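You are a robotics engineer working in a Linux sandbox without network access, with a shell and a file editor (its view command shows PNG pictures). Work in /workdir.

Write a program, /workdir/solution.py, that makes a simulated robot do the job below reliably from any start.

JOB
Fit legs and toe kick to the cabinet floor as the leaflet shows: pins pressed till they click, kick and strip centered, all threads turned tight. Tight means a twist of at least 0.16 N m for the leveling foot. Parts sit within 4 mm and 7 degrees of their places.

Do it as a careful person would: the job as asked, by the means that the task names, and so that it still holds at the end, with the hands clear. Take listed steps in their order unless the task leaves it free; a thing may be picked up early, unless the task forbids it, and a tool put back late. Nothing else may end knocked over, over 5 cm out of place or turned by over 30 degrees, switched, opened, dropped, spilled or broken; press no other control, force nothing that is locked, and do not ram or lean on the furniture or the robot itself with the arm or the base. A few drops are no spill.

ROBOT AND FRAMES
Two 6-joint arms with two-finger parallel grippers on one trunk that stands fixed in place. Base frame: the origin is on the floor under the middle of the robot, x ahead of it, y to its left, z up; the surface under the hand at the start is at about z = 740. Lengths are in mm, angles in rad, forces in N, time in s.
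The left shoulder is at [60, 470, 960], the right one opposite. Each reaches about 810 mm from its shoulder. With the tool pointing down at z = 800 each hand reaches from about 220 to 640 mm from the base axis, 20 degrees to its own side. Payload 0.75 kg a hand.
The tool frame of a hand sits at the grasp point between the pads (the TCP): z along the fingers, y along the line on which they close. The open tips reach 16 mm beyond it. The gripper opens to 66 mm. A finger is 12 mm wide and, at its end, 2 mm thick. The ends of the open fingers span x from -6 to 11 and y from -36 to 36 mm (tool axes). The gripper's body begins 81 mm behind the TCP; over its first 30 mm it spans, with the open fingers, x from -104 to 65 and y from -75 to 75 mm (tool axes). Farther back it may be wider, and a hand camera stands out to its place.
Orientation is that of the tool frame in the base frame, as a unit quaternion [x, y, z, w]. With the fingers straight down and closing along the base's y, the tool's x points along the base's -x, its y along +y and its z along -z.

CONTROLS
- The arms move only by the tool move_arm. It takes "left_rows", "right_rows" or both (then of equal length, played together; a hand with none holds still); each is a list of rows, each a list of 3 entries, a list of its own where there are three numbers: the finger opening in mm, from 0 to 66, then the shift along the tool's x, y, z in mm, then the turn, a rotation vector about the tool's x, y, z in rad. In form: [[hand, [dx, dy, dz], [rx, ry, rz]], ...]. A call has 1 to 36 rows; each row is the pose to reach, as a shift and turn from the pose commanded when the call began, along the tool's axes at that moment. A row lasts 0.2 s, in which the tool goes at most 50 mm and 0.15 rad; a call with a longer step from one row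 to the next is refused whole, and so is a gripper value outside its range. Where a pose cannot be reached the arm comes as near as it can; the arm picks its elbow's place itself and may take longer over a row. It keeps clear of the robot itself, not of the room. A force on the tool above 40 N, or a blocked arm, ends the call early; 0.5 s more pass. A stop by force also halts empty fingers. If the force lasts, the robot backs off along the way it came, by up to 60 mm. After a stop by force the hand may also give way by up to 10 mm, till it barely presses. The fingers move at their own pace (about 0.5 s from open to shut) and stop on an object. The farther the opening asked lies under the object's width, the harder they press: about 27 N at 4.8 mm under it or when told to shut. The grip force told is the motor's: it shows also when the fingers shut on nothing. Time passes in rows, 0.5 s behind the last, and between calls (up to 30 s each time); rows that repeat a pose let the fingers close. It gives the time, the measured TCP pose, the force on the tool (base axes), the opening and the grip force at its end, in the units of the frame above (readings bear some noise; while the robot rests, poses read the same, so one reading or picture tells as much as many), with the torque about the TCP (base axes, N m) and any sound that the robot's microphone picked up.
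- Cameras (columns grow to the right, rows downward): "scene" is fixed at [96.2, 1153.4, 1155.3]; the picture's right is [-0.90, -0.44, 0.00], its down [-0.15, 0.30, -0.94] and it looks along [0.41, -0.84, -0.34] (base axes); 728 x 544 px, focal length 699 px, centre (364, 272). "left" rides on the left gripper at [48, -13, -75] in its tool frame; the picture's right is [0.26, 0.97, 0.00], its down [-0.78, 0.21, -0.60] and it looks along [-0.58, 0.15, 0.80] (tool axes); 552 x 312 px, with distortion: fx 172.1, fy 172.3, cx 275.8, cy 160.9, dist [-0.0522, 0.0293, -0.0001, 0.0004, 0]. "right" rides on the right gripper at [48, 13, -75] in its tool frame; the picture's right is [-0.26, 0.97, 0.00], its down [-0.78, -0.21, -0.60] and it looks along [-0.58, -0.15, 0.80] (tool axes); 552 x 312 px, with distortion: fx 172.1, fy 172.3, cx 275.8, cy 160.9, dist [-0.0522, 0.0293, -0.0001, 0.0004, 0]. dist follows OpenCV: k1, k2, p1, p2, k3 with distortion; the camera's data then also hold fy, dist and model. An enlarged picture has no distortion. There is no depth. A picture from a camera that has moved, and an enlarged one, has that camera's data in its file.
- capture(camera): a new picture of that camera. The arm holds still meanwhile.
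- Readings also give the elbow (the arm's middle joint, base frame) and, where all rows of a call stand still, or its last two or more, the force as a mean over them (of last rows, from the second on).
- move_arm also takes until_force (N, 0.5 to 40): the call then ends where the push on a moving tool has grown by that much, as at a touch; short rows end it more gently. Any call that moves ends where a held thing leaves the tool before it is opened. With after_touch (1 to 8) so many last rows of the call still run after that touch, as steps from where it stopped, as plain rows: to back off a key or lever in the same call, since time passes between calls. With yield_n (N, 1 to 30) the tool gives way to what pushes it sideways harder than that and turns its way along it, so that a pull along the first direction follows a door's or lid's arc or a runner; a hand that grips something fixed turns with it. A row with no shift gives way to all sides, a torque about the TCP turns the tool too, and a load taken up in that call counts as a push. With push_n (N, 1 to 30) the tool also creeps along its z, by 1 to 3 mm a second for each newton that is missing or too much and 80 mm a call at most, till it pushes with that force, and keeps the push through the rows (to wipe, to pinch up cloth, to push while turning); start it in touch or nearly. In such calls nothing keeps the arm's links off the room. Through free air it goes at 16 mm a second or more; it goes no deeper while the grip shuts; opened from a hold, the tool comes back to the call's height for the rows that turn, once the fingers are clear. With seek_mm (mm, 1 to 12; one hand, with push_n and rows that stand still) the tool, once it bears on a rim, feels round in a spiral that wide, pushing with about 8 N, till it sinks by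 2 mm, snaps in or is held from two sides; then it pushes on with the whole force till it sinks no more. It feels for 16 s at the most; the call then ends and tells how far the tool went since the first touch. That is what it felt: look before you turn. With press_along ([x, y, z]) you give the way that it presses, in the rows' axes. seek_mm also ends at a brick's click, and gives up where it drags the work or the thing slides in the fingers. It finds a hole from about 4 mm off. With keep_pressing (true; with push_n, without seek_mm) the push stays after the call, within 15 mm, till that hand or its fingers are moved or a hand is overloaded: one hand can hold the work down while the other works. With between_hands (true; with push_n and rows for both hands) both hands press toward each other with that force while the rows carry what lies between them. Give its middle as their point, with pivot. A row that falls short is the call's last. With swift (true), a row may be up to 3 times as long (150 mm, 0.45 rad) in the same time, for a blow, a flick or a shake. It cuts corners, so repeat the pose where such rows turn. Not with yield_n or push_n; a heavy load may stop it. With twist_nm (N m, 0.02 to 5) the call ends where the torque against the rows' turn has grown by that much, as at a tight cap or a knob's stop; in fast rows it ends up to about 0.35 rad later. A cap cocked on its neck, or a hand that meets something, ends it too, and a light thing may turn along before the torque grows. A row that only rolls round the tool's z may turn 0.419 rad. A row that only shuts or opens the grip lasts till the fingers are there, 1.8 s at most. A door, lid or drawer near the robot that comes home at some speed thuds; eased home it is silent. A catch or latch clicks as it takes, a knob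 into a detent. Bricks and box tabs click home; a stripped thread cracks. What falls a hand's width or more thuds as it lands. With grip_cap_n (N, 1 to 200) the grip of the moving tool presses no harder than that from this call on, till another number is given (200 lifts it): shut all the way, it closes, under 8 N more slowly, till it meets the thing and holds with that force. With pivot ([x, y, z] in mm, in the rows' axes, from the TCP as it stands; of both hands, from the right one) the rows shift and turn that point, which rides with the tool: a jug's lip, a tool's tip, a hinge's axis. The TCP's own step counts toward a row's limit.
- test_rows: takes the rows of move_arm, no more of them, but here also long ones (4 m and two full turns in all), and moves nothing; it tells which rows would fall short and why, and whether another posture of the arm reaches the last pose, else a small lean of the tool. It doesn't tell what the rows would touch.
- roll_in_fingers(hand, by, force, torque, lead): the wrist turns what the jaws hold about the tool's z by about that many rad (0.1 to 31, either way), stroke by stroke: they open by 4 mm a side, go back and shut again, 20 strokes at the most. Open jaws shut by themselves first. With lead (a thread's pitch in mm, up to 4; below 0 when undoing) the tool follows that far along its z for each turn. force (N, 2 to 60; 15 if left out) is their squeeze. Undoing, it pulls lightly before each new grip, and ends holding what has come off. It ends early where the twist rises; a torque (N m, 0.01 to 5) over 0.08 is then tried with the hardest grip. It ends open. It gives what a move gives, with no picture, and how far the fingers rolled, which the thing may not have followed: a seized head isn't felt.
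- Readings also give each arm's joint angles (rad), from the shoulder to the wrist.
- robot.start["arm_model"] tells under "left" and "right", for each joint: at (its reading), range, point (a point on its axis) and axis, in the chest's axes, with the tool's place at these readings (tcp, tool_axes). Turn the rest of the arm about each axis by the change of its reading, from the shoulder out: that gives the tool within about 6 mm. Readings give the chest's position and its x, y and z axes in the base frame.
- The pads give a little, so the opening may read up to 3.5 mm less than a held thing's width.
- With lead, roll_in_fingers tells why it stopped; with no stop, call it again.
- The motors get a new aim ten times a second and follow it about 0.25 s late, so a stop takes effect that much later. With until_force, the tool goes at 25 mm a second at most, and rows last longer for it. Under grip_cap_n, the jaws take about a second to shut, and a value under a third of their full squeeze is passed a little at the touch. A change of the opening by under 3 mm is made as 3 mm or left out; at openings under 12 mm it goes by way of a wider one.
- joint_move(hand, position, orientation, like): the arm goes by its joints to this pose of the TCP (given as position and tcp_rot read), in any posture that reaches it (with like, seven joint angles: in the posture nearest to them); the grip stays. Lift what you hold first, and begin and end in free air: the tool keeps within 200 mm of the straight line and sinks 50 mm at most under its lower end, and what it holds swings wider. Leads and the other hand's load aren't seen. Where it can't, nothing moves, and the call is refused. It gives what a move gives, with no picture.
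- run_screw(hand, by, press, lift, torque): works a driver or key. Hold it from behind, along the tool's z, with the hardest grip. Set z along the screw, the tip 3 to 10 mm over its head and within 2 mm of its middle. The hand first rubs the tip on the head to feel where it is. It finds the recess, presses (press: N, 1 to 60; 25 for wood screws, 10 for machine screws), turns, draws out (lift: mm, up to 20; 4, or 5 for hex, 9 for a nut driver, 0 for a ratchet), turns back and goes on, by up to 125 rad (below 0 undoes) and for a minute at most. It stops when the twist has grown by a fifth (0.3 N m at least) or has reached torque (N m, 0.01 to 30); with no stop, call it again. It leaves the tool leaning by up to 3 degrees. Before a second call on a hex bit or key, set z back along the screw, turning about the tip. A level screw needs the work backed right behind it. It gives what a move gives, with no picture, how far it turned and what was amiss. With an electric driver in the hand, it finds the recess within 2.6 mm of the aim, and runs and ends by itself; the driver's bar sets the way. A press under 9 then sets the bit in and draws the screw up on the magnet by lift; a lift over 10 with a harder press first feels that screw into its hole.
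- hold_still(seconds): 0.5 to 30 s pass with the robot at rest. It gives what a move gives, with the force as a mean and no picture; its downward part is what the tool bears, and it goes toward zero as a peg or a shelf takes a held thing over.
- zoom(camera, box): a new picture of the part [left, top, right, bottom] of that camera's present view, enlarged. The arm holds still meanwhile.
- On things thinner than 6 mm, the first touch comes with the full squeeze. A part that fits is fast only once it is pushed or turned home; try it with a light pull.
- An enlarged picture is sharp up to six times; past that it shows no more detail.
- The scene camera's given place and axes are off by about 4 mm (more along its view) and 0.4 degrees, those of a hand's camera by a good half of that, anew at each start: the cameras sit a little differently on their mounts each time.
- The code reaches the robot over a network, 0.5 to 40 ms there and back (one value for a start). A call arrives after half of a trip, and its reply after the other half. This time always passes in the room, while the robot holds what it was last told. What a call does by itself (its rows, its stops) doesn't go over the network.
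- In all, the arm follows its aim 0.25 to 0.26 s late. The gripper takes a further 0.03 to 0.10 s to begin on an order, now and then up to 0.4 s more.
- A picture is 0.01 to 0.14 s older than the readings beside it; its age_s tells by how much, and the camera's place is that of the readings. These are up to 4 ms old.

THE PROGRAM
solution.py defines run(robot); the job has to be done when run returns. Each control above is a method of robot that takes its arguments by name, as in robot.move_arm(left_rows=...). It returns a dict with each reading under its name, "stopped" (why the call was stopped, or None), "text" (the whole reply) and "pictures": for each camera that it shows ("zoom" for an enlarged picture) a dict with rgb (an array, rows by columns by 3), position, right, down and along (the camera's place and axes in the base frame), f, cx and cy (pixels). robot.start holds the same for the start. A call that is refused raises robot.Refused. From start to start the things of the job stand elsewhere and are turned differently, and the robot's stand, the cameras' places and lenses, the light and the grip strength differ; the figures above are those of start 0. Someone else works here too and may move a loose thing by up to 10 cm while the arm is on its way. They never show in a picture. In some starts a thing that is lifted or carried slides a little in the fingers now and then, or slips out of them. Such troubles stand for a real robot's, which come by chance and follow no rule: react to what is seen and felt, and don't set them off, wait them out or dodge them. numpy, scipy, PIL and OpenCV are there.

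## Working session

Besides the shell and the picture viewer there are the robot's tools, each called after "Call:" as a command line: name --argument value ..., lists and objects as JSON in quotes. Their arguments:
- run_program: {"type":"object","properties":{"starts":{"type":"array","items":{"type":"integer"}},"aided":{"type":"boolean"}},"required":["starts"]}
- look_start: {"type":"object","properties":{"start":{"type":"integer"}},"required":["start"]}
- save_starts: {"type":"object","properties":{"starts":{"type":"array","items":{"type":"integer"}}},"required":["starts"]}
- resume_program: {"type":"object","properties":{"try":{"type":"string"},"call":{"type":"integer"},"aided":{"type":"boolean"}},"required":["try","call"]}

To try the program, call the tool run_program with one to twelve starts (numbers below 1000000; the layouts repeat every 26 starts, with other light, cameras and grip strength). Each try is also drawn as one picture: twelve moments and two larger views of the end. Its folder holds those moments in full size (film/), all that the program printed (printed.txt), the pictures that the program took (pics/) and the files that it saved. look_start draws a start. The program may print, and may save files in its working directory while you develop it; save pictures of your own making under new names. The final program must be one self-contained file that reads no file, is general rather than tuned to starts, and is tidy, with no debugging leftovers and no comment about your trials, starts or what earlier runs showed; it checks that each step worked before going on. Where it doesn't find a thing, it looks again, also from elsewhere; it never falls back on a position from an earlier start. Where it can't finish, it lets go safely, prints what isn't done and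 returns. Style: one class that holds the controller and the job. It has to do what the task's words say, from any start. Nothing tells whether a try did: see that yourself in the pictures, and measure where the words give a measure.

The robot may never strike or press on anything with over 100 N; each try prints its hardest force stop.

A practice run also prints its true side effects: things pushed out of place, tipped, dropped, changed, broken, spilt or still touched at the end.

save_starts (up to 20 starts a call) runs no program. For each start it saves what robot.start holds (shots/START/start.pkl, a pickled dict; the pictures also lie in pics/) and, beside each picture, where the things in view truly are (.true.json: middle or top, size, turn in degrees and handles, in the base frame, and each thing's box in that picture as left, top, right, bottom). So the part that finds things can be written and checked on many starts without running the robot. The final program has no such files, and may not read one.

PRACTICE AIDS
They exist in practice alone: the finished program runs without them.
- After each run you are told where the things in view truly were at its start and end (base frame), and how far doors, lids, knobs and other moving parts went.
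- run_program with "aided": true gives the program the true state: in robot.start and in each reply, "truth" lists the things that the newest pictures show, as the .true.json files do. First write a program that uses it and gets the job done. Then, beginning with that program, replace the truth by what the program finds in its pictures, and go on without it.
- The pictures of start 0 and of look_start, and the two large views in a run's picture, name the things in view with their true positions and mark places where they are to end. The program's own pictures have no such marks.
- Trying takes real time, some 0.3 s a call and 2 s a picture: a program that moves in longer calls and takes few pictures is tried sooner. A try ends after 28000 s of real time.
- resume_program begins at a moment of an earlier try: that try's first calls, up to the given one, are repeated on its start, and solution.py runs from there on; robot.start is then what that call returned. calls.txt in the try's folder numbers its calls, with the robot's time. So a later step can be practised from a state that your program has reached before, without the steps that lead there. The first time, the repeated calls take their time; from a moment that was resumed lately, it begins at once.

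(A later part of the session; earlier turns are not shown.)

```bash
cd /workdir; cat src/j_place.py src/i_pick.py
```

```text
    # ------------------------------------------------------------ placing

    def carried(self, hand):
        """Where the held part is."""
        return self.tool(hand) @ self.arms[hand].held.T

    def lookout(self, hand, target, above, focus):
        """A tool pose near above from which the target shows well around focus, past the held part."""
        arm, s = self.arms[hand], SHAPES[target.kind]
        points, others, best = self.bulk(hand), self.nearby(focus, [target]), (-1, None)
        for up, out, count in ((0, 0, 1), (5, 25, 6), (10, 50, 8), (45, 50, 8)):
            for angle in np.arange(count) * 2 * PI / count:
                T = moved(above, [out * np.cos(angle), out * np.sin(angle), up])
                if self.joints_for(hand, moved(T, EZ * 15)) is None or self.clearance(apply(T, points)) < 6:
                    continue
                view = Record(T=T @ arm.mount, f=arm.lens.f * 3, centre=arm.lens.centre * 3, size=arm.lens.size * 3,
                              screens=[(fingers(int(arm.width), 1.5), T), (SHAPES[arm.held.thing.kind], T @ arm.held.T)])
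                P, _, weight = visible_edges(view, s, target.T, others)
                worth = weight @ np.exp(-(np.linalg.norm(P - focus, axis=1) / 45) ** 2) * (1 - out / 250 - up / 200)
                best = max(best, (worth, T), key=lambda pair: pair[0])
        return above if best[1] is None else best[1]

    def sight_target(self, hand, target, focus):
        """Measure the held part and the thing that it goes to in one picture; None where that isn't seen."""
        held = self.arms[hand].held
        radius = 150 if held.thing.kind in BARS else 50
        own = apply(self.carried(hand), part_points(held.thing.kind))
        own = own[np.linalg.norm(own - self.tool(hand)[:3, 3], axis=1) < 110]
        theirs = apply(target.T, part_points(target.kind))
        view = self.look(hand, np.vstack([own, focus, theirs[np.linalg.norm(theirs - focus, axis=1) < radius]]), 6)
        self.sight_held(hand, view)
        screens = [(SHAPES[held.thing.kind], self.carried(hand)), *self.nearby(focus, [target])]
        lean = 1. if target.kind in ('leg', 'clip', 'kick') else .25
        prior = spread([2.5, 2.5, .7], [lean, lean, 1.2], lever=focus - target.T[:3, 3])
        found = max((fit(SHAPES[target.kind], target.T, prior, [view], screens, view.f / k) for k in (45, 110)),
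                    key=lambda found: found.score)
        return found.T if found.score > .45 else None

    def aim(self, hand, target, place, above, focus):
        """Find the target from near above, a pose of the held part; all are given in the panel's frame.

        Returns where the panel is, going by the target, whose own place on it is place.
        """
        for _ in range(3):
            spot = apply(self.panel.T, focus)
            self.hover(hand, self.lookout(hand, target, self.panel.T @ above @ inv(self.arms[hand].held.T), spot))
            T = self.sight_target(hand, target, spot)
            if T is not None:
                return T @ inv(place)
            self.follow_panel(hand)
        raise Trouble('the %s was not seen where it should be' % target.kind)

    def sight_across(self, hand, target, T, nose):
        """Correct how the held part lies to the target, which is at T, by the fixed camera's side view."""
        arm = self.arms[hand]
        held, now = arm.held, self.carried(hand)
        own, theirs, point = SHAPES[held.thing.kind], SHAPES[target.kind], apply(now, nose)
        points = np.vstack([apply(now, part_points(held.thing.kind)), apply(T, part_points(target.kind))])
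        view = self.look_across(points[np.linalg.norm(points - point, axis=1) < 110], 12)
        others = screens_of(t for t in self.things if t is not target and t is not held.thing)
        found = fit(theirs, T, spread(3, .2, lever=point - T[:3, 3]), [view], others + [(own, now)], 12)
        if found.score < .55 or found.seen < 40:
            return
        view.T = T @ inv(found.T) @ view.T
        ray = aligning(EZ, point - apply(self.tool(hand), arm.mount[:3, 3]))
        prior = spread([.6, .6, 1.6], .35, ray, point - now[:3, 3])
        found = fit(own, now, prior, [view], others + [(theirs, T)], 7)
        if found.score > .55 and norm(apply(found.T, nose) - point) < 3.3:
            held.T = inv(self.tool(hand)) @ found.T

    def peck(self, hand, seat, entry, nose, aside):
        """Try once to dip the held part's nose into its opening, which it meets entry above its seat."""
        back = inv(self.arms[hand].held.T)
        touch, dip = (moved(seat, aside + seat[:3, 2] * (entry - depth)) @ back for depth in (2, 6))
        self.lower(hand, touch, 17, .3)
        miss = apply(touch @ inv(back), nose) - apply(self.carried(hand), nose)
        self.slide_to(hand, dip, .2, start=touch)
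        height = (apply(self.carried(hand), nose) - apply(seat, nose)) @ seat[:3, 2]
        if height < entry - 3:
            return True
        self.rise(hand, 8, .3)
        self.learn(hand, inverse(hand, moved(touch, miss * [1, 1, 0])) - inverse(hand, touch), .5)
        return False

    def enter(self, hand, target, place, way):
        """Bring the held part into its opening and down to place, in the panel's frame; returns that seat."""
        held, nose, entry = self.arms[hand].held, EZ * way.nose, way.entry
        level = THREAD_TRAVEL * (held.thing.kind == 'foot')
        base = inv(self.panel.T) @ target.T
        for attempt in range(4):
            panel = self.aim(hand, target, base, moved(place, EZ * (entry + 20)), apply(place, nose + EZ * entry))
            seat = panel @ place
            self.travel(hand, moved(seat, EZ * (entry + 20)) @ inv(held.T))
            self.settle(hand, moved(seat, EZ * (entry + 5)) @ inv(held.T), apply(held.T, nose), .9, 2.5, 2)
            if attempt % 2 == 0:
                self.sight_across(hand, target, panel @ base, nose)
            for k in range(4):
                aside = turn(EZ * (attempt + k * 2 * PI / 3)) @ EX * (.6 * (attempt + 1) if k else 0)
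                if self.peck(hand, seat, entry, nose, aside):
                    started = entry < 20 or self.sink(hand, seat, entry - 13, 2) < 4
                    if started and level + self.sink(hand, seat, level, way.force) < way.slack:
                        return seat
                    self.rise(hand, entry + 5 - (inv(seat) @ self.carried(hand))[2, 3], .3)
        raise Trouble('the %s did not go in' % held.thing.kind)

    def hook(self, hand, target, place, way):
        """Hook the held bar into what takes it and press it down to place, in the panel's frame; returns that seat."""
        held, entry = self.arms[hand].held, way.entry
        kind, base = held.thing.kind, inv(self.panel.T) @ target.T
        for attempt in range(4):
            seat = self.aim(hand, target, base, moved(place, EZ * (entry + 25)), place[:3, 3]) @ place
            wide = (1, 1.5, .6, 1.2)[attempt]

            def tool_at(lean, aside, height):
                return seat @ hooked(kind, lean, aside, height) @ inv(held.T)

            def height():
                return apply(inv(seat) @ self.carried(hand), BARS[kind].edge)[2]

            self.hover(hand, tool_at(1, wide, entry + 20))
            self.settle(hand, tool_at(1, wide, entry + 7), apply(held.T, BARS[kind].edge), 1., 2.5, 2)
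            down = self.load(hand, -3 * EZ, seat[:3, 3] + entry * EZ)
            self.slide_to(hand, tool_at(1, wide, entry - 3), .15, down)
            touch = height()
            over = self.load(hand, -2 * np.sign(BARS[kind].aside) * seat[:3, 1], seat[:3, 3] + entry * EZ)
            if (self.trace(hand, [tool_at(1, aside, entry - 3) for aside in (wide, 0, -.5)], .08, down + over)
                    and self.trace(hand, [tool_at(k / 4, -.5, entry - 8 + 1.25 * k) for k in range(4, -1, -1)], .2, down + over)
                    and touch - height() > 3.5):
                self.shift(hand, seat, max(height() - 3, 3))
                self.sink(hand, seat, 0, way.force)
                if touch - height() > entry - 7:
                    return seat
            self.rise(hand, entry + 15 - height(), .3)
        raise Trouble('the %s did not go in' % kind)

    def sink(self, hand, seat, level, force):
        """Take the held part down to a level above its seat and press on it; returns how far it stays above that."""
        held, up = self.arms[hand].held, seat[:3, 2]
        now = self.carried(hand)
        self.slide_to(hand, moved(now, up * (level - (now - seat)[:3, 3] @ up)) @ inv(held.T), .25,
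                      self.load(hand, -force * up, apply(self.tool(hand), held.hold.pinch)))
        return (self.carried(hand) - seat)[:3, 3] @ up - level

    def relax(self, hand):
        """Stop pressing, without moving."""
        arm = self.arms[hand]
        self.follow(hand, [arm.q + self.lead(hand, arm.q)], .4)

    def release(self, hand, slack=10.):
        arm = self.arms[hand]
        self.relax(hand)
        thing = arm.held.thing
        thing.T = self.carried(hand)
        self.set_fingers(hand, max(arm.width, arm.held.hold.width) + slack)
        arm.held, tool = None, self.tool(hand)
        if abs(tool[2, 1]) > .6:
            self.slide_to(hand, tool @ frame(-35 * EZ))
        top = apply(thing.T, part_points(thing.kind))[:, 2].max()
        self.rise(hand, max(30, top + 14 - apply(self.tool(hand), FINGER_TIP)[2]))

    def put_down(self, hand, goal):
        """Set the held part down on a free place."""
        held = self.arms[hand].held
        if held.thing.kind == 'kick':
            self.travel(hand, moved(goal, EZ * 50) @ inv(held.T))
            self.measure_held(hand)
        self.hover(hand, moved(goal, EZ * 14) @ inv(held.T))
        self.slide_to(hand, goal @ inv(held.T), .2, self.load(hand, -4 * EZ, goal[:3, 3]))
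        self.release(hand, 14)
        held.thing.T = moved(goal, (held.thing.T - goal)[:3, 3] * [1, 1, 0])

    def lay_aside(self, hand):
        """Set the held part down on a free place that is easy to get to, or else on what lies under it."""
        arm, thing, now = self.arms[hand], self.arms[hand].held.thing, self.carried(hand)
        rests = [T for group in self.rests(thing, now) for T in group]
        rests += [arm.held.source] * bool(arm.held.source[2, 2] < .9)
        poses = np.array([twin for T in rests for twin in (twins(thing.kind, T) if thing.kind == 'pin' else [T])])
        tools = poses @ inv(arm.held.T)
        cost = self.hardness(hand, tools) + np.linalg.norm(tools - self.tool(hand), axis=(1, 2)) / 150 + 20 * abs(tools[:, 2, 1])
        for k in np.argsort(cost)[:60]:
            if cost[k] + self.crowding(tools[k], arm.width + 14, [thing]) < np.inf:
                if self.route(hand, moved(tools[k], EZ * 29)):
                    return self.put_down(hand, poses[k])
        self.send(hand, [moved(arm.command, -EZ * 10 * k) for k in range(1, 30)], until_force=10)
        self.release(hand)

    # ------------------------------------------------------------ checking and finishing

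    def confirm(self, hand, thing, seat):
        """Check by sight that a part stands at its seat, looking from the side if need be."""
        for yaw, limit in ((None, 3.5), (-1., 3.5), (0., 5.)):
            if yaw is not None:
                self.overlook(hand, apply(seat, SHAPES[thing.kind].middle), 210, yaw * SIDE[hand])
            found = self.sight(hand, thing, seat)
            if found.score > .5 and min(norm(gap(found.T, T)[:3]) for T in (seat, thing.T)) < limit:
                return
        raise Trouble('the %s is not at its place' % thing.kind)

    def push(self, hand, tool, point, forces):
        """Press down at a tool pose, harder and harder, till the pin at a point clicks; tells whether it bore the hand."""
        clicks = self.clicks
        for force in forces:
            path = [self.arms[hand].q, self.joints_for(hand, tool, .1)]
            whole = self.glide(hand, path, .2, self.load(hand, -force * EZ, point))
            borne = self.tool(hand)[2, 3] > tool[2, 3] - 8
            if not (whole and borne) or self.clicks > clicks:
                break
        return borne

    def press(self, pin, seat):
        """Press on a pin's head with the shut fingers till it is home; tells whether the pin was in its hole."""
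        top, clicks = apply(seat, 14 * EZ), self.clicks
        hand, tool = self.easiest([frame(top, pointing(yaw, roll=roll)) @ frame(-FINGER_TIP)
                                   for yaw in np.arange(12) * PI / 6 for roll in (0, .2, .4)], 0, [pin])
        self.park(OTHER[hand])
        self.arms[hand].opening = 0.
        for attempt in range(3):
            self.hover(hand, moved(tool, EZ * 30))
            found = self.sight(hand, pin, moved(seat, 4 * EZ), seat)
            off, seen = apply(found.T, 14 * EZ) - top, found.score > .5
            self.settle(hand, moved(tool, off * [seen, seen, 0] + EZ * 11), tries=2)
            borne = self.push(hand, moved(tool, off * [seen, seen, 0]), top, (13, 19, 25, 31)[attempt:])
            self.rise(hand, 30)
            if self.clicks > clicks or (attempt and borne and seen and norm(off) < 3):
                return True
            if not (borne or seen):
                self.forget(pin)
                return False
        raise Trouble('a pin did not click')

    def sight_bar(self, bar):
        """Measure where a seated bar lies on the panel; tells whether it was seen there."""
        s, place, seen = SHAPES[bar.kind], inv(self.panel.T) @ bar.T, False
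        others = screens_of(t for t in self.fitted.values() if t is not bar)
        leans = [frame([0, y, 0], turn(-EX * a * DEG)) for y, a in (((0, 0), (1, 3), (2, 6), (0, -3)) if bar.kind == 'kick'
                                                                    else ((0, 0), (3, 1), (6, 2), (-3, -1)))]
        for end, yaw in ((-1, 0.), (1, 0.), (-1, -.6), (1, -.6)):
            aim = apply(self.panel.T, [165 * end, 70, 80])
            hand = 'left' if aim[1] > 0 else 'right'
            self.park(OTHER[hand])
            self.arms[hand].opening = 0.
            view = self.overlook(hand, aim, 260, yaw * SIDE[hand])
            if view is None:
                continue
            panel = fit(SHAPES['panel'], self.panel.T, spread([4, 4, 1], .4), [view],
                        others + [(s, bar.T @ lean) for lean in leans], 8)
            prior = spread([.3, 1.5, 1], [2.5, .15, .3], panel.T[:3, :3])
            found = max((fit(s, panel.T @ place @ lean, prior, [view], others, 4) for lean in leans), key=lambda f: f.score)
            if min(panel.score, found.score) > .5:
                length, seen = end_of(view, bar.kind, found.T, end), True
                if length:
                    bar.T = self.panel.T @ inv(panel.T) @ found.T @ frame([end * (length - s.high[0]), 0, 0])
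                    break
        return seen

    def centre(self, bar):
        """Bring a seated bar to the middle, and the strip also over its place; tells whether it was in its seat."""
        seat = self.panel.T @ FITS[bar.kind].seats[0]
        for attempt in range(6):
            if not self.sight_bar(bar):
                return False
            along, out, _ = (inv(seat) @ bar.T)[:3, 3]
            if abs(along) < 1.3 + .3 * attempt and (bar.kind == 'kick' or abs(out) < 2 or attempt > 1):
                return True
            move = self.plan(bar, twins(bar.kind, seat), 20, False)
            if move is None:
                break
            hand, hold, arm = move.hand, move.hold, self.arms[move.hand]
            tool = move.source @ move.stance
            self.park(OTHER[hand])
            arm.opening = hold.width + 18
            self.hover(hand, moved(tool, EZ * 45))
            self.settle(hand, tool, hold.pinch, 1., 1.5, 3)
            arm.held = Record(thing=bar, hold=hold, T=inv(self.tool(hand)) @ bar.T, score=0., source=bar.T)
            self.set_fingers(hand, 0, grip_cap_n=200)
            self.shift(hand, seat @ frame(-1.5 * EY), 3)
            self.sink(hand, seat, 0, 3)
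            self.release(hand)
            bar.T = seat
        raise Trouble('the %s could not be centred' % bar.kind)

    def shift(self, hand, seat, level):
        """Bring the held bar to the middle of its seat, at a level above it."""
        goal = seat @ frame(EZ * level)
        for _ in range(3):
            short = self.slide_to(hand, goal @ inv(self.arms[hand].held.T), .15)
            if abs((goal - self.carried(hand))[:3, 3] @ seat[:3, 0]) < .6:
                break
            self.learn(hand, short, .7)

    # ------------------------------------------------------------ fine motion

    def glide(self, hand, path, pace=.3, load=0., **options):
        """Follow a joint path with the aim led by what sag and friction hold back, and by load at its end."""
        lead = self.lead(hand, path[-1], np.clip((path[-1] - path[0]) / (.5 * PLAY), -1, 1))
        return self.follow(hand, [*(q + lead for q in path), path[-1] + lead + load], pace, **options)

    def slide_to(self, hand, goal, pace=.3, load=0., start=None):
        """Move the tool straight to a pose."""
        path = self.line(hand, self.tool(hand) if start is None else start, goal)
        if path is None:
            raise Trouble('the %s hand cannot reach its aim' % hand)
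        first = self.arms[hand].q if start is None else self.joints_for(hand, start, .1)
        if not self.glide(hand, [first, *path], pace, load):
            raise Trouble('the %s hand met something' % hand)
        return path[-1] - self.arms[hand].q

    def trace(self, hand, poses, pace, load=0., **options):
        """Go through close-set tool poses under a steady load; tells whether nothing stopped the hand."""
        path = [self.joints_for(hand, T, .1) for T in poses]
        if any(q is None for q in path):
            raise Trouble('the %s hand cannot reach its aim' % hand)
        lead = [self.lead(hand, q, np.clip((q - p) / PLAY, -1, 1)) for p, q in zip(path, path[1:])]
        return self.follow(hand, [q + ahead + load for q, ahead in zip(path, lead[:1] + lead)], pace, **options)

    def way_up(self, hand, T, height):
        """Joint path from T straight up or, where the arm is too short for that, back along the fingers."""
        paths = [self.line(hand, T, moved(T, way * height / way[2])) for way in (EZ, T[:3, 2]) if abs(way[2]) > .4]
        return max(filter(None, paths), key=lambda path: min(path[-1][2], .4), default=None) or self.raised(hand, T, T[2, 3] + height)

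    def lower(self, hand, goal, lift=15., pace=.4):
        """Come down on a pose from lift above it, every joint moving, so that friction acts the same each time."""
        arm = self.arms[hand]
        q, up = self.joints_for(hand, goal, .08), self.way_up(hand, goal, lift)
        if q is None or up is None:
            raise Trouble('the %s hand cannot reach its aim' % hand)
        way = np.where(abs(q - up[-1]) < 2.5 * PLAY, 2.5 * PLAY * np.where(q - up[-1] < -.004, -1, 1), q - up[-1])
        back, lead = self.lead(hand, q, np.sign(q - way - arm.q)), self.lead(hand, q, np.sign(way))
        if not self.follow(hand, [arm.q + back, q - way + back, q - way + lead, q + lead], pace):
            raise Trouble('the %s hand met something' % hand)
        return q - arm.q

    def learn(self, hand, short, share=1.):
        arm = self.arms[hand]
        arm.trim = np.clip(arm.trim + share * short, -.07, .07)

    def load(self, hand, force, point):
        """How far the joints' aims must lie ahead to press with force at a world point."""
        _, axes, pivots = chain(hand, self.arms[hand].q)
        return np.cross(axes, (point - pivots) / 1000) @ force / STIFFNESS

    def settle(self, hand, goal, point=FINGER_TIP, sideways=1., upright=1.5, tries=4):
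        """Bring a point of the tool to where it belongs at goal, learning what the soft joints leave undone."""
        arm = self.arms[hand]
        free = max(arm.force[2], 4)
        for attempt in range(tries):
            short = self.lower(hand, goal) if attempt or self.tool(hand)[2, 3] < goal[2, 3] + 12 else self.slide_to(hand, goal, .4)
            miss = apply(goal, point) - apply(self.tool(hand), point)
            if arm.force[2] > free + 8 and miss[2] < 0:
                break
            self.learn(hand, short, .8 if attempt < 2 else .5)
            if norm(miss[:2]) < sideways and abs(miss[2]) < upright:
                break
        return miss

    def hover(self, hand, goal):
        """Travel to above a pose and come down on it."""
        above = moved(goal, EZ * 15)
        self.travel(hand, above if self.joints_for(hand, above, .06) is not None else goal)
        self.learn(hand, self.lower(hand, goal, pace=.5))

    def rise(self, hand, height, pace=.5):
        arm, level = self.arms[hand], self.tool(hand)[2, 3] + height
        for _ in range(2):
            path = self.way_up(hand, self.tool(hand), max(level - self.tool(hand)[2, 3], 1))
            if path and self.glide(hand, [arm.q, *path], pace):
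                return
            if arm.held and not self.grips(hand):
                raise Trouble('the %s has left the fingers' % arm.held.thing.kind)
        raise Trouble('the %s hand cannot rise' % hand)

    def withdraw(self, hand):
        """Rise till the hand is in free air, where its fingers could also shut."""
        for _ in range(4):
            if min(self.clearance(apply(self.tool(hand), self.bulk(hand, opening))) for opening in (None, 0)) < 8:
                self.rise(hand, 30, .4)

    # ------------------------------------------------------------ picking

    def nearby(self, place, skip=()):
        """Screens of the things around a place."""
        skip = (*skip, *(arm.held.thing for arm in self.arms.values() if arm.held))
        return screens_of([t for t in self.things if not any(t is other for other in skip)
                           and distance(SHAPES[t.kind], apply(inv(t.T), [place]))[0] < 110])

    def sight(self, hand, thing, T, *others):
        """Look closely at a resting thing that should be at T, or else at one of some other poses."""
        s, tip = SHAPES[thing.kind], apply(self.tool(hand), FINGER_TIP)
        points = apply(T, part_points(thing.kind))
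        view = self.look(hand, points[np.linalg.norm(points - tip, axis=1) < 260], 14)
        prior = spread([5, 5, 1.5], [.7, .7, 5], lever=apply(T, s.middle) - T[:3, 3])
        screens = self.nearby(T[:3, 3], [thing])
        return max([fit(s, pose, prior, [view], screens, view.f / 35) for pose in (T, *others)], key=lambda found: found.score)

    def measure_held(self, hand, view=None):
        """Measure how the part lies in the fingers, searching wider where it seems to have slid."""
        arm, held = self.arms[hand], self.arms[hand].held
        s, points = SHAPES[held.thing.kind], apply(held.T, part_points(held.thing.kind))
        if not self.grips(hand):
            raise Trouble('the %s has left the fingers' % held.thing.kind)

        def measure(view, T):
            own = Record(**{**vars(view), 'T': arm.mount, 'screens': [(fingers(view.width, .7), frame())]})
            return fit(s, T, spread([2, .5, 2], [.8, 3, .8], lever=held.hold.pinch - T[:3, 3]), [own], (), view.f / 60)

        near = apply(self.tool(hand), points[np.linalg.norm(points, axis=1) < 130])
        found = measure(view or self.look(hand, near, 8), held.T)
        if found.score < max(.55, .8 * held.score):
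            view, pinch = self.look(hand, near, 25), frame(held.hold.pinch)
            down = -self.tool(hand)[2, :3] * [1, 0, 1]
            found = max((measure(view, pinch @ frame(down * fall + x * EX, turn(EY * a * DEG)) @ inv(pinch) @ held.T)
                         for fall in range(0, 60 if held.thing.kind == 'kick' else 30, 5)
                         for x, a in ((0, 0), (-5, 0), (5, 0), (0, -10), (0, 10))),
                        key=lambda found: found.score)
        if found.score < (.35 if held.thing.kind == 'leg' else .42):
            raise Trouble('the %s does not lie in the fingers as it should' % held.thing.kind)
        held.T, held.score = found.T, found.score

    def sight_held(self, hand, view=None):
        """Measure how the part lies in the fingers and make sure that it is still held well."""
        held = self.arms[hand].held
        self.measure_held(hand, view)
        if (apply(inv(held.T), held.hold.pinch) - held.hold.point)[2] > 11:
            raise Trouble('the %s has slid in the fingers' % held.thing.kind)

    def pick(self, move):
        """Take a part with the planned hold; tells whether it was where it was thought to be."""
        hand, hold, thing = move.hand, move.hold, move.thing
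        arm, tool = self.arms[hand], move.source @ move.stance
        self.park(OTHER[hand])
        arm.opening = min(66., move.opening + 12)
        top = apply(move.source, part_points(thing.kind))[:, 2].max()
        self.hover(hand, moved(tool, EZ * max(top + 18 - apply(tool, FINGER_TIP)[2], 35)))
        found = self.sight(hand, thing, move.source)
        if not credible(thing.kind, found):
            self.vacant.append(Record(kind=thing.kind, T=thing.T))
            self.forget(thing)
            return False
        thing.T = found.T
        arm.opening = move.opening
        self.settle(hand, found.T @ move.stance, hold.pinch, 1.5, 2., 3)
        grip = inv(self.tool(hand)) @ found.T @ move.stance @ hold.T
        grip[1, 3] -= apply(grip, hold.point)[1]
        arm.held = Record(thing=thing, hold=hold, T=grip, score=0., source=found.T)
        for _ in range(3):
            self.set_fingers(hand, 0, grip_cap_n=200)
            if self.grips(hand):
                self.rise(hand, 30, .35)
                self.sight_held(hand)
                return True
            self.set_fingers(hand, move.opening)
        arm.held = None
        self.rise(hand, max(top + 18 - apply(tool, FINGER_TIP)[2], 35))
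        return False
```

```bash
cd /workdir; cat src/f_arm.py src/k_screw.py src/z_run.py; cat off.py build.sh
```

```text
SWEEPS = {
    'left': [(560, 130), (680, 200), (760, 400), (730, 620), (650, 400), (610, 640), (530, 400), (490, 640),
             (410, 400), (380, 640), (300, 400), (290, 620)],
    'right': [(560, 20), (680, -90), (670, -320), (550, -110), (550, -340), (430, -90), (430, -340), (310, -90), (310, -320)],
}


CLUTCH, TIGHT = 19., .3
PATIENCE = 700.
Trouble = RuntimeError


class CabinetBase:
    """Controls both arms and does the job."""

    def __init__(self, robot):
        self.robot = robot
        self.mishaps = (Trouble, ValueError, robot.Refused)
        self.arms = {hand: Record(error=np.zeros(18), opening=66., held=None, white=None, trim=np.zeros(6),
                                  synced=False)
                     for hand in SIDE}
        self.things = [Record(kind='platform', T=frame(), fitted=False)]
        self.panel = None
        self.fitted = {}
        self.sightings = []
        self.vacant = []
        self.lost = []
        self.clicks = self.clock = self.deadline = 0
        self.busy = None
        self.scene = lens_of(robot.start['pictures']['scene'])
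        self.note(robot.start)
        for hand, arm in self.arms.items():
            arm.lens = lens_of(robot.start['pictures'][hand])
            arm.given_mount = inv(arm.read) @ arm.lens.given
            arm.mount = arm.finger_mount = arm.given_mount
            arm.command = arm.read

    # ------------------------------------------------------------ readings

    def note(self, reply):
        self.clock = reply.get('clock', self.clock)
        self.clicks += any(word in reply.get('text', '').partition('heard')[2] for word in ('snap', 'click'))
        for hand, arm in self.arms.items():
            if hand + '_position' in reply:
                q = np.delete(reply[hand + '_joint angles'], 2)
                arm.read = frame(reply[hand + '_position'], forward(hand, q)[:3, :3])
                arm.q = inverse(hand, arm.read)
                arm.width = reply[hand + '_opening']
                arm.force = np.array(reply.get(hand + '_mean force', reply[hand + '_force']))
                arm.torque = np.array(reply[hand + '_wrist_torque'])
        return reply

    def pose_at(self, hand, q):
        """Where the tool truly is at read joint angles q."""
        return forward(hand, q + joint_error(hand, q, self.arms[hand].error))

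    def tool(self, hand):
        return self.pose_at(hand, self.arms[hand].q)

    def joints_for(self, hand, T, slack=0.):
        """Joint readings that put the tool truly at T, or None where the arm can't."""
        true = inverse(hand, T)
        if ((true < LOWEST_JOINTS - .12) | (true > HIGHEST_JOINTS + .12)).any():
            return None
        error = self.arms[hand].error
        q = true - joint_error(hand, true - error[:6], error)
        inside = (q > LOWEST_JOINTS - slack).all() and (q < HIGHEST_JOINTS + slack).all()
        return q if inside and true[2] > LOWEST_JOINTS[2] - slack else None

    # ------------------------------------------------------------ free space

    def clearance(self, points, skip=()):
        """How far points stay from the table and the known things, up to 40 mm."""
        least = min(40., points[:, 2].min() - TABLE)
        low, high = points.min(0) - least, points.max(0) + least
        carried = [arm.held.thing for arm in self.arms.values() if arm.held]
        for thing in self.things:
            s = SHAPES[thing.kind]
            middle = apply(thing.T, s.middle)
            reach = abs(thing.T[:3, :3]) @ (s.high - s.middle)
            if (middle + reach < low).any() or (middle - reach > high).any():
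                continue
            near = points[(abs(points - middle) < reach + max(least, 0)).all(1)]
            if len(near) and not any(thing is other for other in (*skip, *carried)):
                least = min(least, distance(s, apply(inv(thing.T), near)).min())
        return least

    def bulk(self, hand, opening=None, held=True):
        """Points of the hand and what it holds, in the tool frame."""
        arm = self.arms[hand]
        points = hand_points(2 * int(np.ceil((max(arm.opening, arm.width) if opening is None else opening) / 2)))
        if held and arm.held:
            points = np.vstack([points, apply(arm.held.T, part_points(arm.held.thing.kind))])
        return points

    def line(self, hand, A, B, step=25.):
        """Joint path on which the tool goes straight from A to B, or None."""
        way = gap(B, A)
        count = int(max(1, np.ceil(norm(way[:3]) / step), np.ceil(norm(way[3:]) / .12)))
        path = [self.joints_for(hand, nudged(A, way * k / count), .06) for k in range(1, count + 1)]
        return None if any(q is None for q in path) else path

    def raised(self, hand, T, height):
        """Joint path from T up to a height, drawing in where the arm is too short for that."""
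        if height <= T[2, 3]:
            return []
        inward = unit((shoulder(hand) - T[:3, 3] + T[:3, 2] * HAND) * [1, 1, 0])
        paths = [self.line(hand, T, moved(T, EZ * (height - T[2, 3]) + inward * pull)) for pull in (0, 15, 30, 60, 100, -40)]
        return max((path for path in paths if path), key=lambda path: min(path[-1][2], .6), default=None)

    def route(self, hand, goal):
        """The lowest joint path to a tool pose that keeps clear of everything, or None."""
        start, q_start, q_goal = self.tool(hand), self.arms[hand].q, self.joints_for(hand, goal, .06)
        if q_goal is None:
            return None
        points = self.bulk(hand)
        ends = [(T[:3, 3], self.clearance(apply(T, points)) - 1.5) for T in (start, goal)]
        held = self.arms[hand].held
        low = (max if held and held.thing.kind == 'kick' else min)(start[2, 3], goal[2, 3])
        for height in low + np.array([0, 25, 50, 80, 110, 150, 190, 240, 300]):
            up, down = self.raised(hand, start, height), self.raised(hand, goal, height)
            if up is None or down is None:
                continue
            a, b = [q_start, *up][-1], [q_goal, *down][-1]
            way = gap(forward(hand, b), forward(hand, a))
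            count = int(max(1, norm(way[:3]) / 22, abs(b - a).sum() / .22))
            path = [*up, *(a + (b - a) * k / count for k in range(1, count + 1)), *[q_goal, *down][-2::-1]]
            for q in path:
                T = self.pose_at(hand, q)
                need = min(16, *(max(free, 0) + .05 * norm(T[:3, 3] - p) for p, free in ends))
                if self.clearance(apply(T, points)) < need:
                    break
            else:
                return path
        return None

    # ------------------------------------------------------------ motion

    def send(self, hand, poses, **options):
        """Command poses (as the motors read them), one a row; tells whether the call ran through."""
        arm = self.arms[hand]
        steps = [inv(arm.command) @ T for T in poses]
        rows = [[float(arm.opening), s[:3, 3].tolist(), rotvec(s).tolist()] for s in steps]
        reply = self.note(self.robot.move_arm(**{hand + '_rows': rows}, **options))
        whole = not reply['stopped'] and 'out of reach' not in reply['text']
        arm.command = poses[-1] if whole else forward(hand, arm.q + self.lead(hand, arm.q))
        arm.synced &= whole
        arm.reply = reply
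        return whole

    def lead(self, hand, q, direction=0.):
        """How far the joints' aims must lie ahead of q, against sag and against friction in a direction."""
        weight = weight_on(hand, q)
        return self.arms[hand].trim + SAG * weight + (PLAY + PLAY_UNDER_WEIGHT * abs(weight)) * direction

    def resync(self, hand):
        """Make the commanded pose, which no reading tells, a known one. The hand has to be in free air."""
        arm = self.arms[hand]
        goal = forward(hand, arm.q + self.lead(hand, arm.q))
        self.note(self.robot.joint_move(hand=hand, position=goal[:3, 3].tolist(), like=np.insert(arm.q, 2, 0).tolist(),
                                        orientation=Rotation.from_matrix(goal[:3, :3]).as_quat().tolist()))
        arm.command, arm.synced = goal, True

    def follow(self, hand, path, pace=1., **options):
        """Run along a joint path, starting and ending gently."""
        arm = self.arms[hand]
        knots = np.array([inverse(hand, arm.command), *path])
        poses = [forward(hand, q) for q in knots]
        ways = np.array([gap(b, a) for a, b in zip(poses, poses[1:])])
        cost = np.maximum(np.linalg.norm(ways[:, :3], axis=1) / 44, np.linalg.norm(ways[:, 3:], axis=1) / .12)
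        steps = abs(np.diff(knots, axis=0)).max(1) / np.interp(np.minimum(knots[1:, 2], knots[:-1, 2]), [.4, .9], [.06, .2])
        cost = np.r_[0, np.cumsum(np.maximum(cost, steps) + 1e-6)] / pace
        speeds = np.ones(int(np.ceil(cost[-1] + .9)))
        speeds[[0, -1]] = .55
        marks = np.cumsum(speeds) / speeds.sum() * cost[-1]
        rows = [forward(hand, [np.interp(m, cost, j) for j in knots.T]) for m in marks]
        while rows:
            turned = [norm(rotvec(inv(arm.command) @ T)) for T in rows[:36]]
            count = next((k for k, a in enumerate(turned) if a > 2.7), len(turned))
            if not self.send(hand, rows[:count], **options):
                return False
            rows = rows[count:]
        return True

    def travel(self, hand, goal):
        """Go to a pose through free air. Joint friction can read as a touch, so a stop is followed by a slower try."""
        arm = self.arms[hand]
        for pace in (.6 if arm.held else 1., .3):
            if not arm.synced:
                self.resync(hand)
            path = self.route(hand, goal)
            for _ in range(2):
                if path is None and self.tool(hand)[2, 3] < TABLE + 200:
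                    self.rise(hand, 35, .4)
                    path = self.route(hand, goal)
            if path is None:
                raise Trouble('no free way for the %s hand' % hand)
            arm.trim *= max(.3, 1 - norm(path[-1] - arm.q))
            if self.follow(hand, [q + self.lead(hand, q) for q in path], pace):
                return
            if arm.held and not self.grips(hand):
                break
        raise Trouble('the %s hand was stopped on its way' % hand)

    def grips(self, hand):
        """Whether the opening still is that of the part that was taken."""
        arm = self.arms[hand]
        return -5 < arm.width - arm.held.hold.width < 2.5

    def set_fingers(self, hand, opening, **options):
        arm = self.arms[hand]
        arm.opening = float(np.clip(opening, 0, 66))
        self.send(hand, [arm.command], **options)

    def park(self, hand):
        goal = frame([300, 520 * SIDE[hand], 1010], pointing(0))
        if norm(self.tool(hand)[:3, 3] - goal[:3, 3]) > 30:
            self.travel(hand, goal)


    # ------------------------------------------------------------ screwing

    def stroke_for(self, foot):
        """The hand and the tool poses, in the foot's frame, of the best clockwise stroke around a foot."""
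        best = -np.inf, None, None
        for hold in holds('foot'):
            lean = angle_between(hold.T[2, :3], -EZ)
            if lean < .65 and hold.price < SPARE:
                tools = np.array([frame(R=turn(-EZ * a * DEG)) @ inv(hold.T) for a in range(0, 720, 10)])
                for hand in SIDE:
                    world = frame(foot.T[:3, 3]) @ tools
                    extra = self.hardness(hand, world, 25) - over(lean, 0, .5)
                    smooth = abs(np.diff(inverse(hand, world), axis=0)).max(1) < .5
                    runs = ''.join('x' if ok else ' ' for ok in (extra[1:] < 4) & (extra[:-1] < 4) & smooth)
                    run = max(runs.split() or [''], key=len)
                    worth = min(len(run), 16) - 8 * lean
                    if len(run) > 3 and worth > best[0]:
                        best = worth, hand, tools[runs.index(run):][:len(run) + 1]
        if best[1] is None:
            raise Trouble('no hand can turn the foot')
        return best[1:]

    def twist(self, hand):
        """The torque with which the hand turns clockwise about the vertical."""
        axis = self.tool(hand)[:3, 2]
        return self.arms[hand].torque @ axis / axis[2]

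    def straddle(self, hand, foot, stance):
        """Bring the open fingers around a foot; tells whether it was seen on its leg."""
        self.arms[hand].opening = 62.
        self.hover(hand, frame(foot.T[:3, 3] + 35 * EZ) @ stance)
        found = self.sight(hand, foot, foot.T)
        if credible('foot', found):
            foot.T[:2, 3] = found.T[:2, 3]
            self.settle(hand, frame(foot.T[:3, 3]) @ stance)
        return credible('foot', found)

    def clutch(self, hand):
        """Take the foot with a grip that slips before the thread can suffer."""
        self.set_fingers(hand, 0, grip_cap_n=CLUTCH)
        if not 39 < self.arms[hand].width < 49:
            raise Trouble('the fingers missed the foot')

    def spin(self, hand, foot, stroke, start, floor):
        """Turn a foot stroke by stroke till it resists; the open hand begins and ends at the pose numbered start."""
        at, turns, free = start, 0., True
        while free and turns < 3.5:
            poses = frame(foot.T[:3, 3]) @ stroke
            if at and not self.trace(hand, poses[at::-1], 3.3, swift=True):
                raise Trouble('the %s hand met something' % hand)
            self.clutch(hand)
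            for part in np.array_split(np.arange(1, len(poses)), np.ceil((len(poses) - 1) / 14)):
                free = self.trace(hand, poses[part[0] - 1:part[-1] + 1], 3., swift=True, twist_nm=TIGHT)
                free &= self.twist(hand) < .6 * TIGHT
                turns += len(part) / 36
                foot.T[2, 3] = max(foot.T[2, 3] - .85 * THREAD_PITCH * len(part) / 36, floor)
                if not free:
                    break
            self.set_fingers(hand, 62)
            at = int(np.argmin([norm(gap(T, self.tool(hand))[3:]) for T in poses]))
        if at != start:
            self.trace(hand, poses[np.linspace(at, start, abs(at - start) + 1).round().astype(int)], 2., swift=True)

    def wring(self, hand, foot):
        """Turn a foot on by a few degrees at a time; tells whether it resists as a tight one does."""
        self.clutch(hand)
        start = moved(self.tool(hand), -foot.T[:3, 3])
        for degrees in (3, 7, 11, 15, 20, 25, 30, 35, 40):
            self.slide_to(hand, frame(foot.T[:3, 3], turn(-EZ * degrees * DEG)) @ start)
            twist = self.twist(hand)
            if twist > 1.4 * TIGHT:
                break
        self.set_fingers(hand, 62)
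        return twist > TIGHT

    def tighten(self, foot, seat):
        """Screw a foot down and make sure that it is tight; tells whether the foot was on its leg."""
        hand, stroke = self.stroke_for(foot)
        stroke, start = frame(-EZ) @ stroke @ frame(5 * EZ), max(len(stroke) // 2 - 2, 0)
        self.park(OTHER[hand])
        for _ in range(4):
            if not self.straddle(hand, foot, stroke[start]):
                return False
            self.spin(hand, foot, stroke, start, seat[2, 3])
            self.rise(hand, 35)
            if not self.straddle(hand, foot, stroke[start]):
                return False
            tight = self.wring(hand, foot)
            self.rise(hand, 35)
            if tight:
                return True
        raise Trouble('a foot did not get tight')


def run(robot):
    CabinetBase(robot).work()
# offline: load a state without a robot
import glob,os,sys
os.chdir('/workdir/tmp')
exec(''.join(open(f).read() for f in sorted(glob.glob('/workdir/src/[a-y]_*.py')))+open('/workdir/dbg.py').read())
def state(f):
    d,n=pickle.load(open('/workdir/runs/'+f+'.state','rb'));j=CabinetBase.__new__(CabinetBase);vars(j).update(d);vars(j).setdefault('lost',[]);return j
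def tilt(T): return round(np.degrees(angle_between(T[:3,2],-EZ)))
def show(m): return m and (round(float(m.cost),1),m.hand,tilt(m.source@m.stance),tilt(m.goal@inv(m.hold.T)),(rotvec(m.stance@m.hold.T)/DEG).round(),m.hold.width,m.last,m.goal[:3,3].round())
#!/bin/bash
# usage: build.sh [experiment file]   (no argument: the final program)
cd /workdir
if [ -n "$1" ]; then cat src/[a-y]_*.py dbg.py explib.py $1 > solution.py; else cat src/[a-z]_*.py > solution.py; fi
python3 -m py_compile solution.py && rm -rf __pycache__/solution*
```

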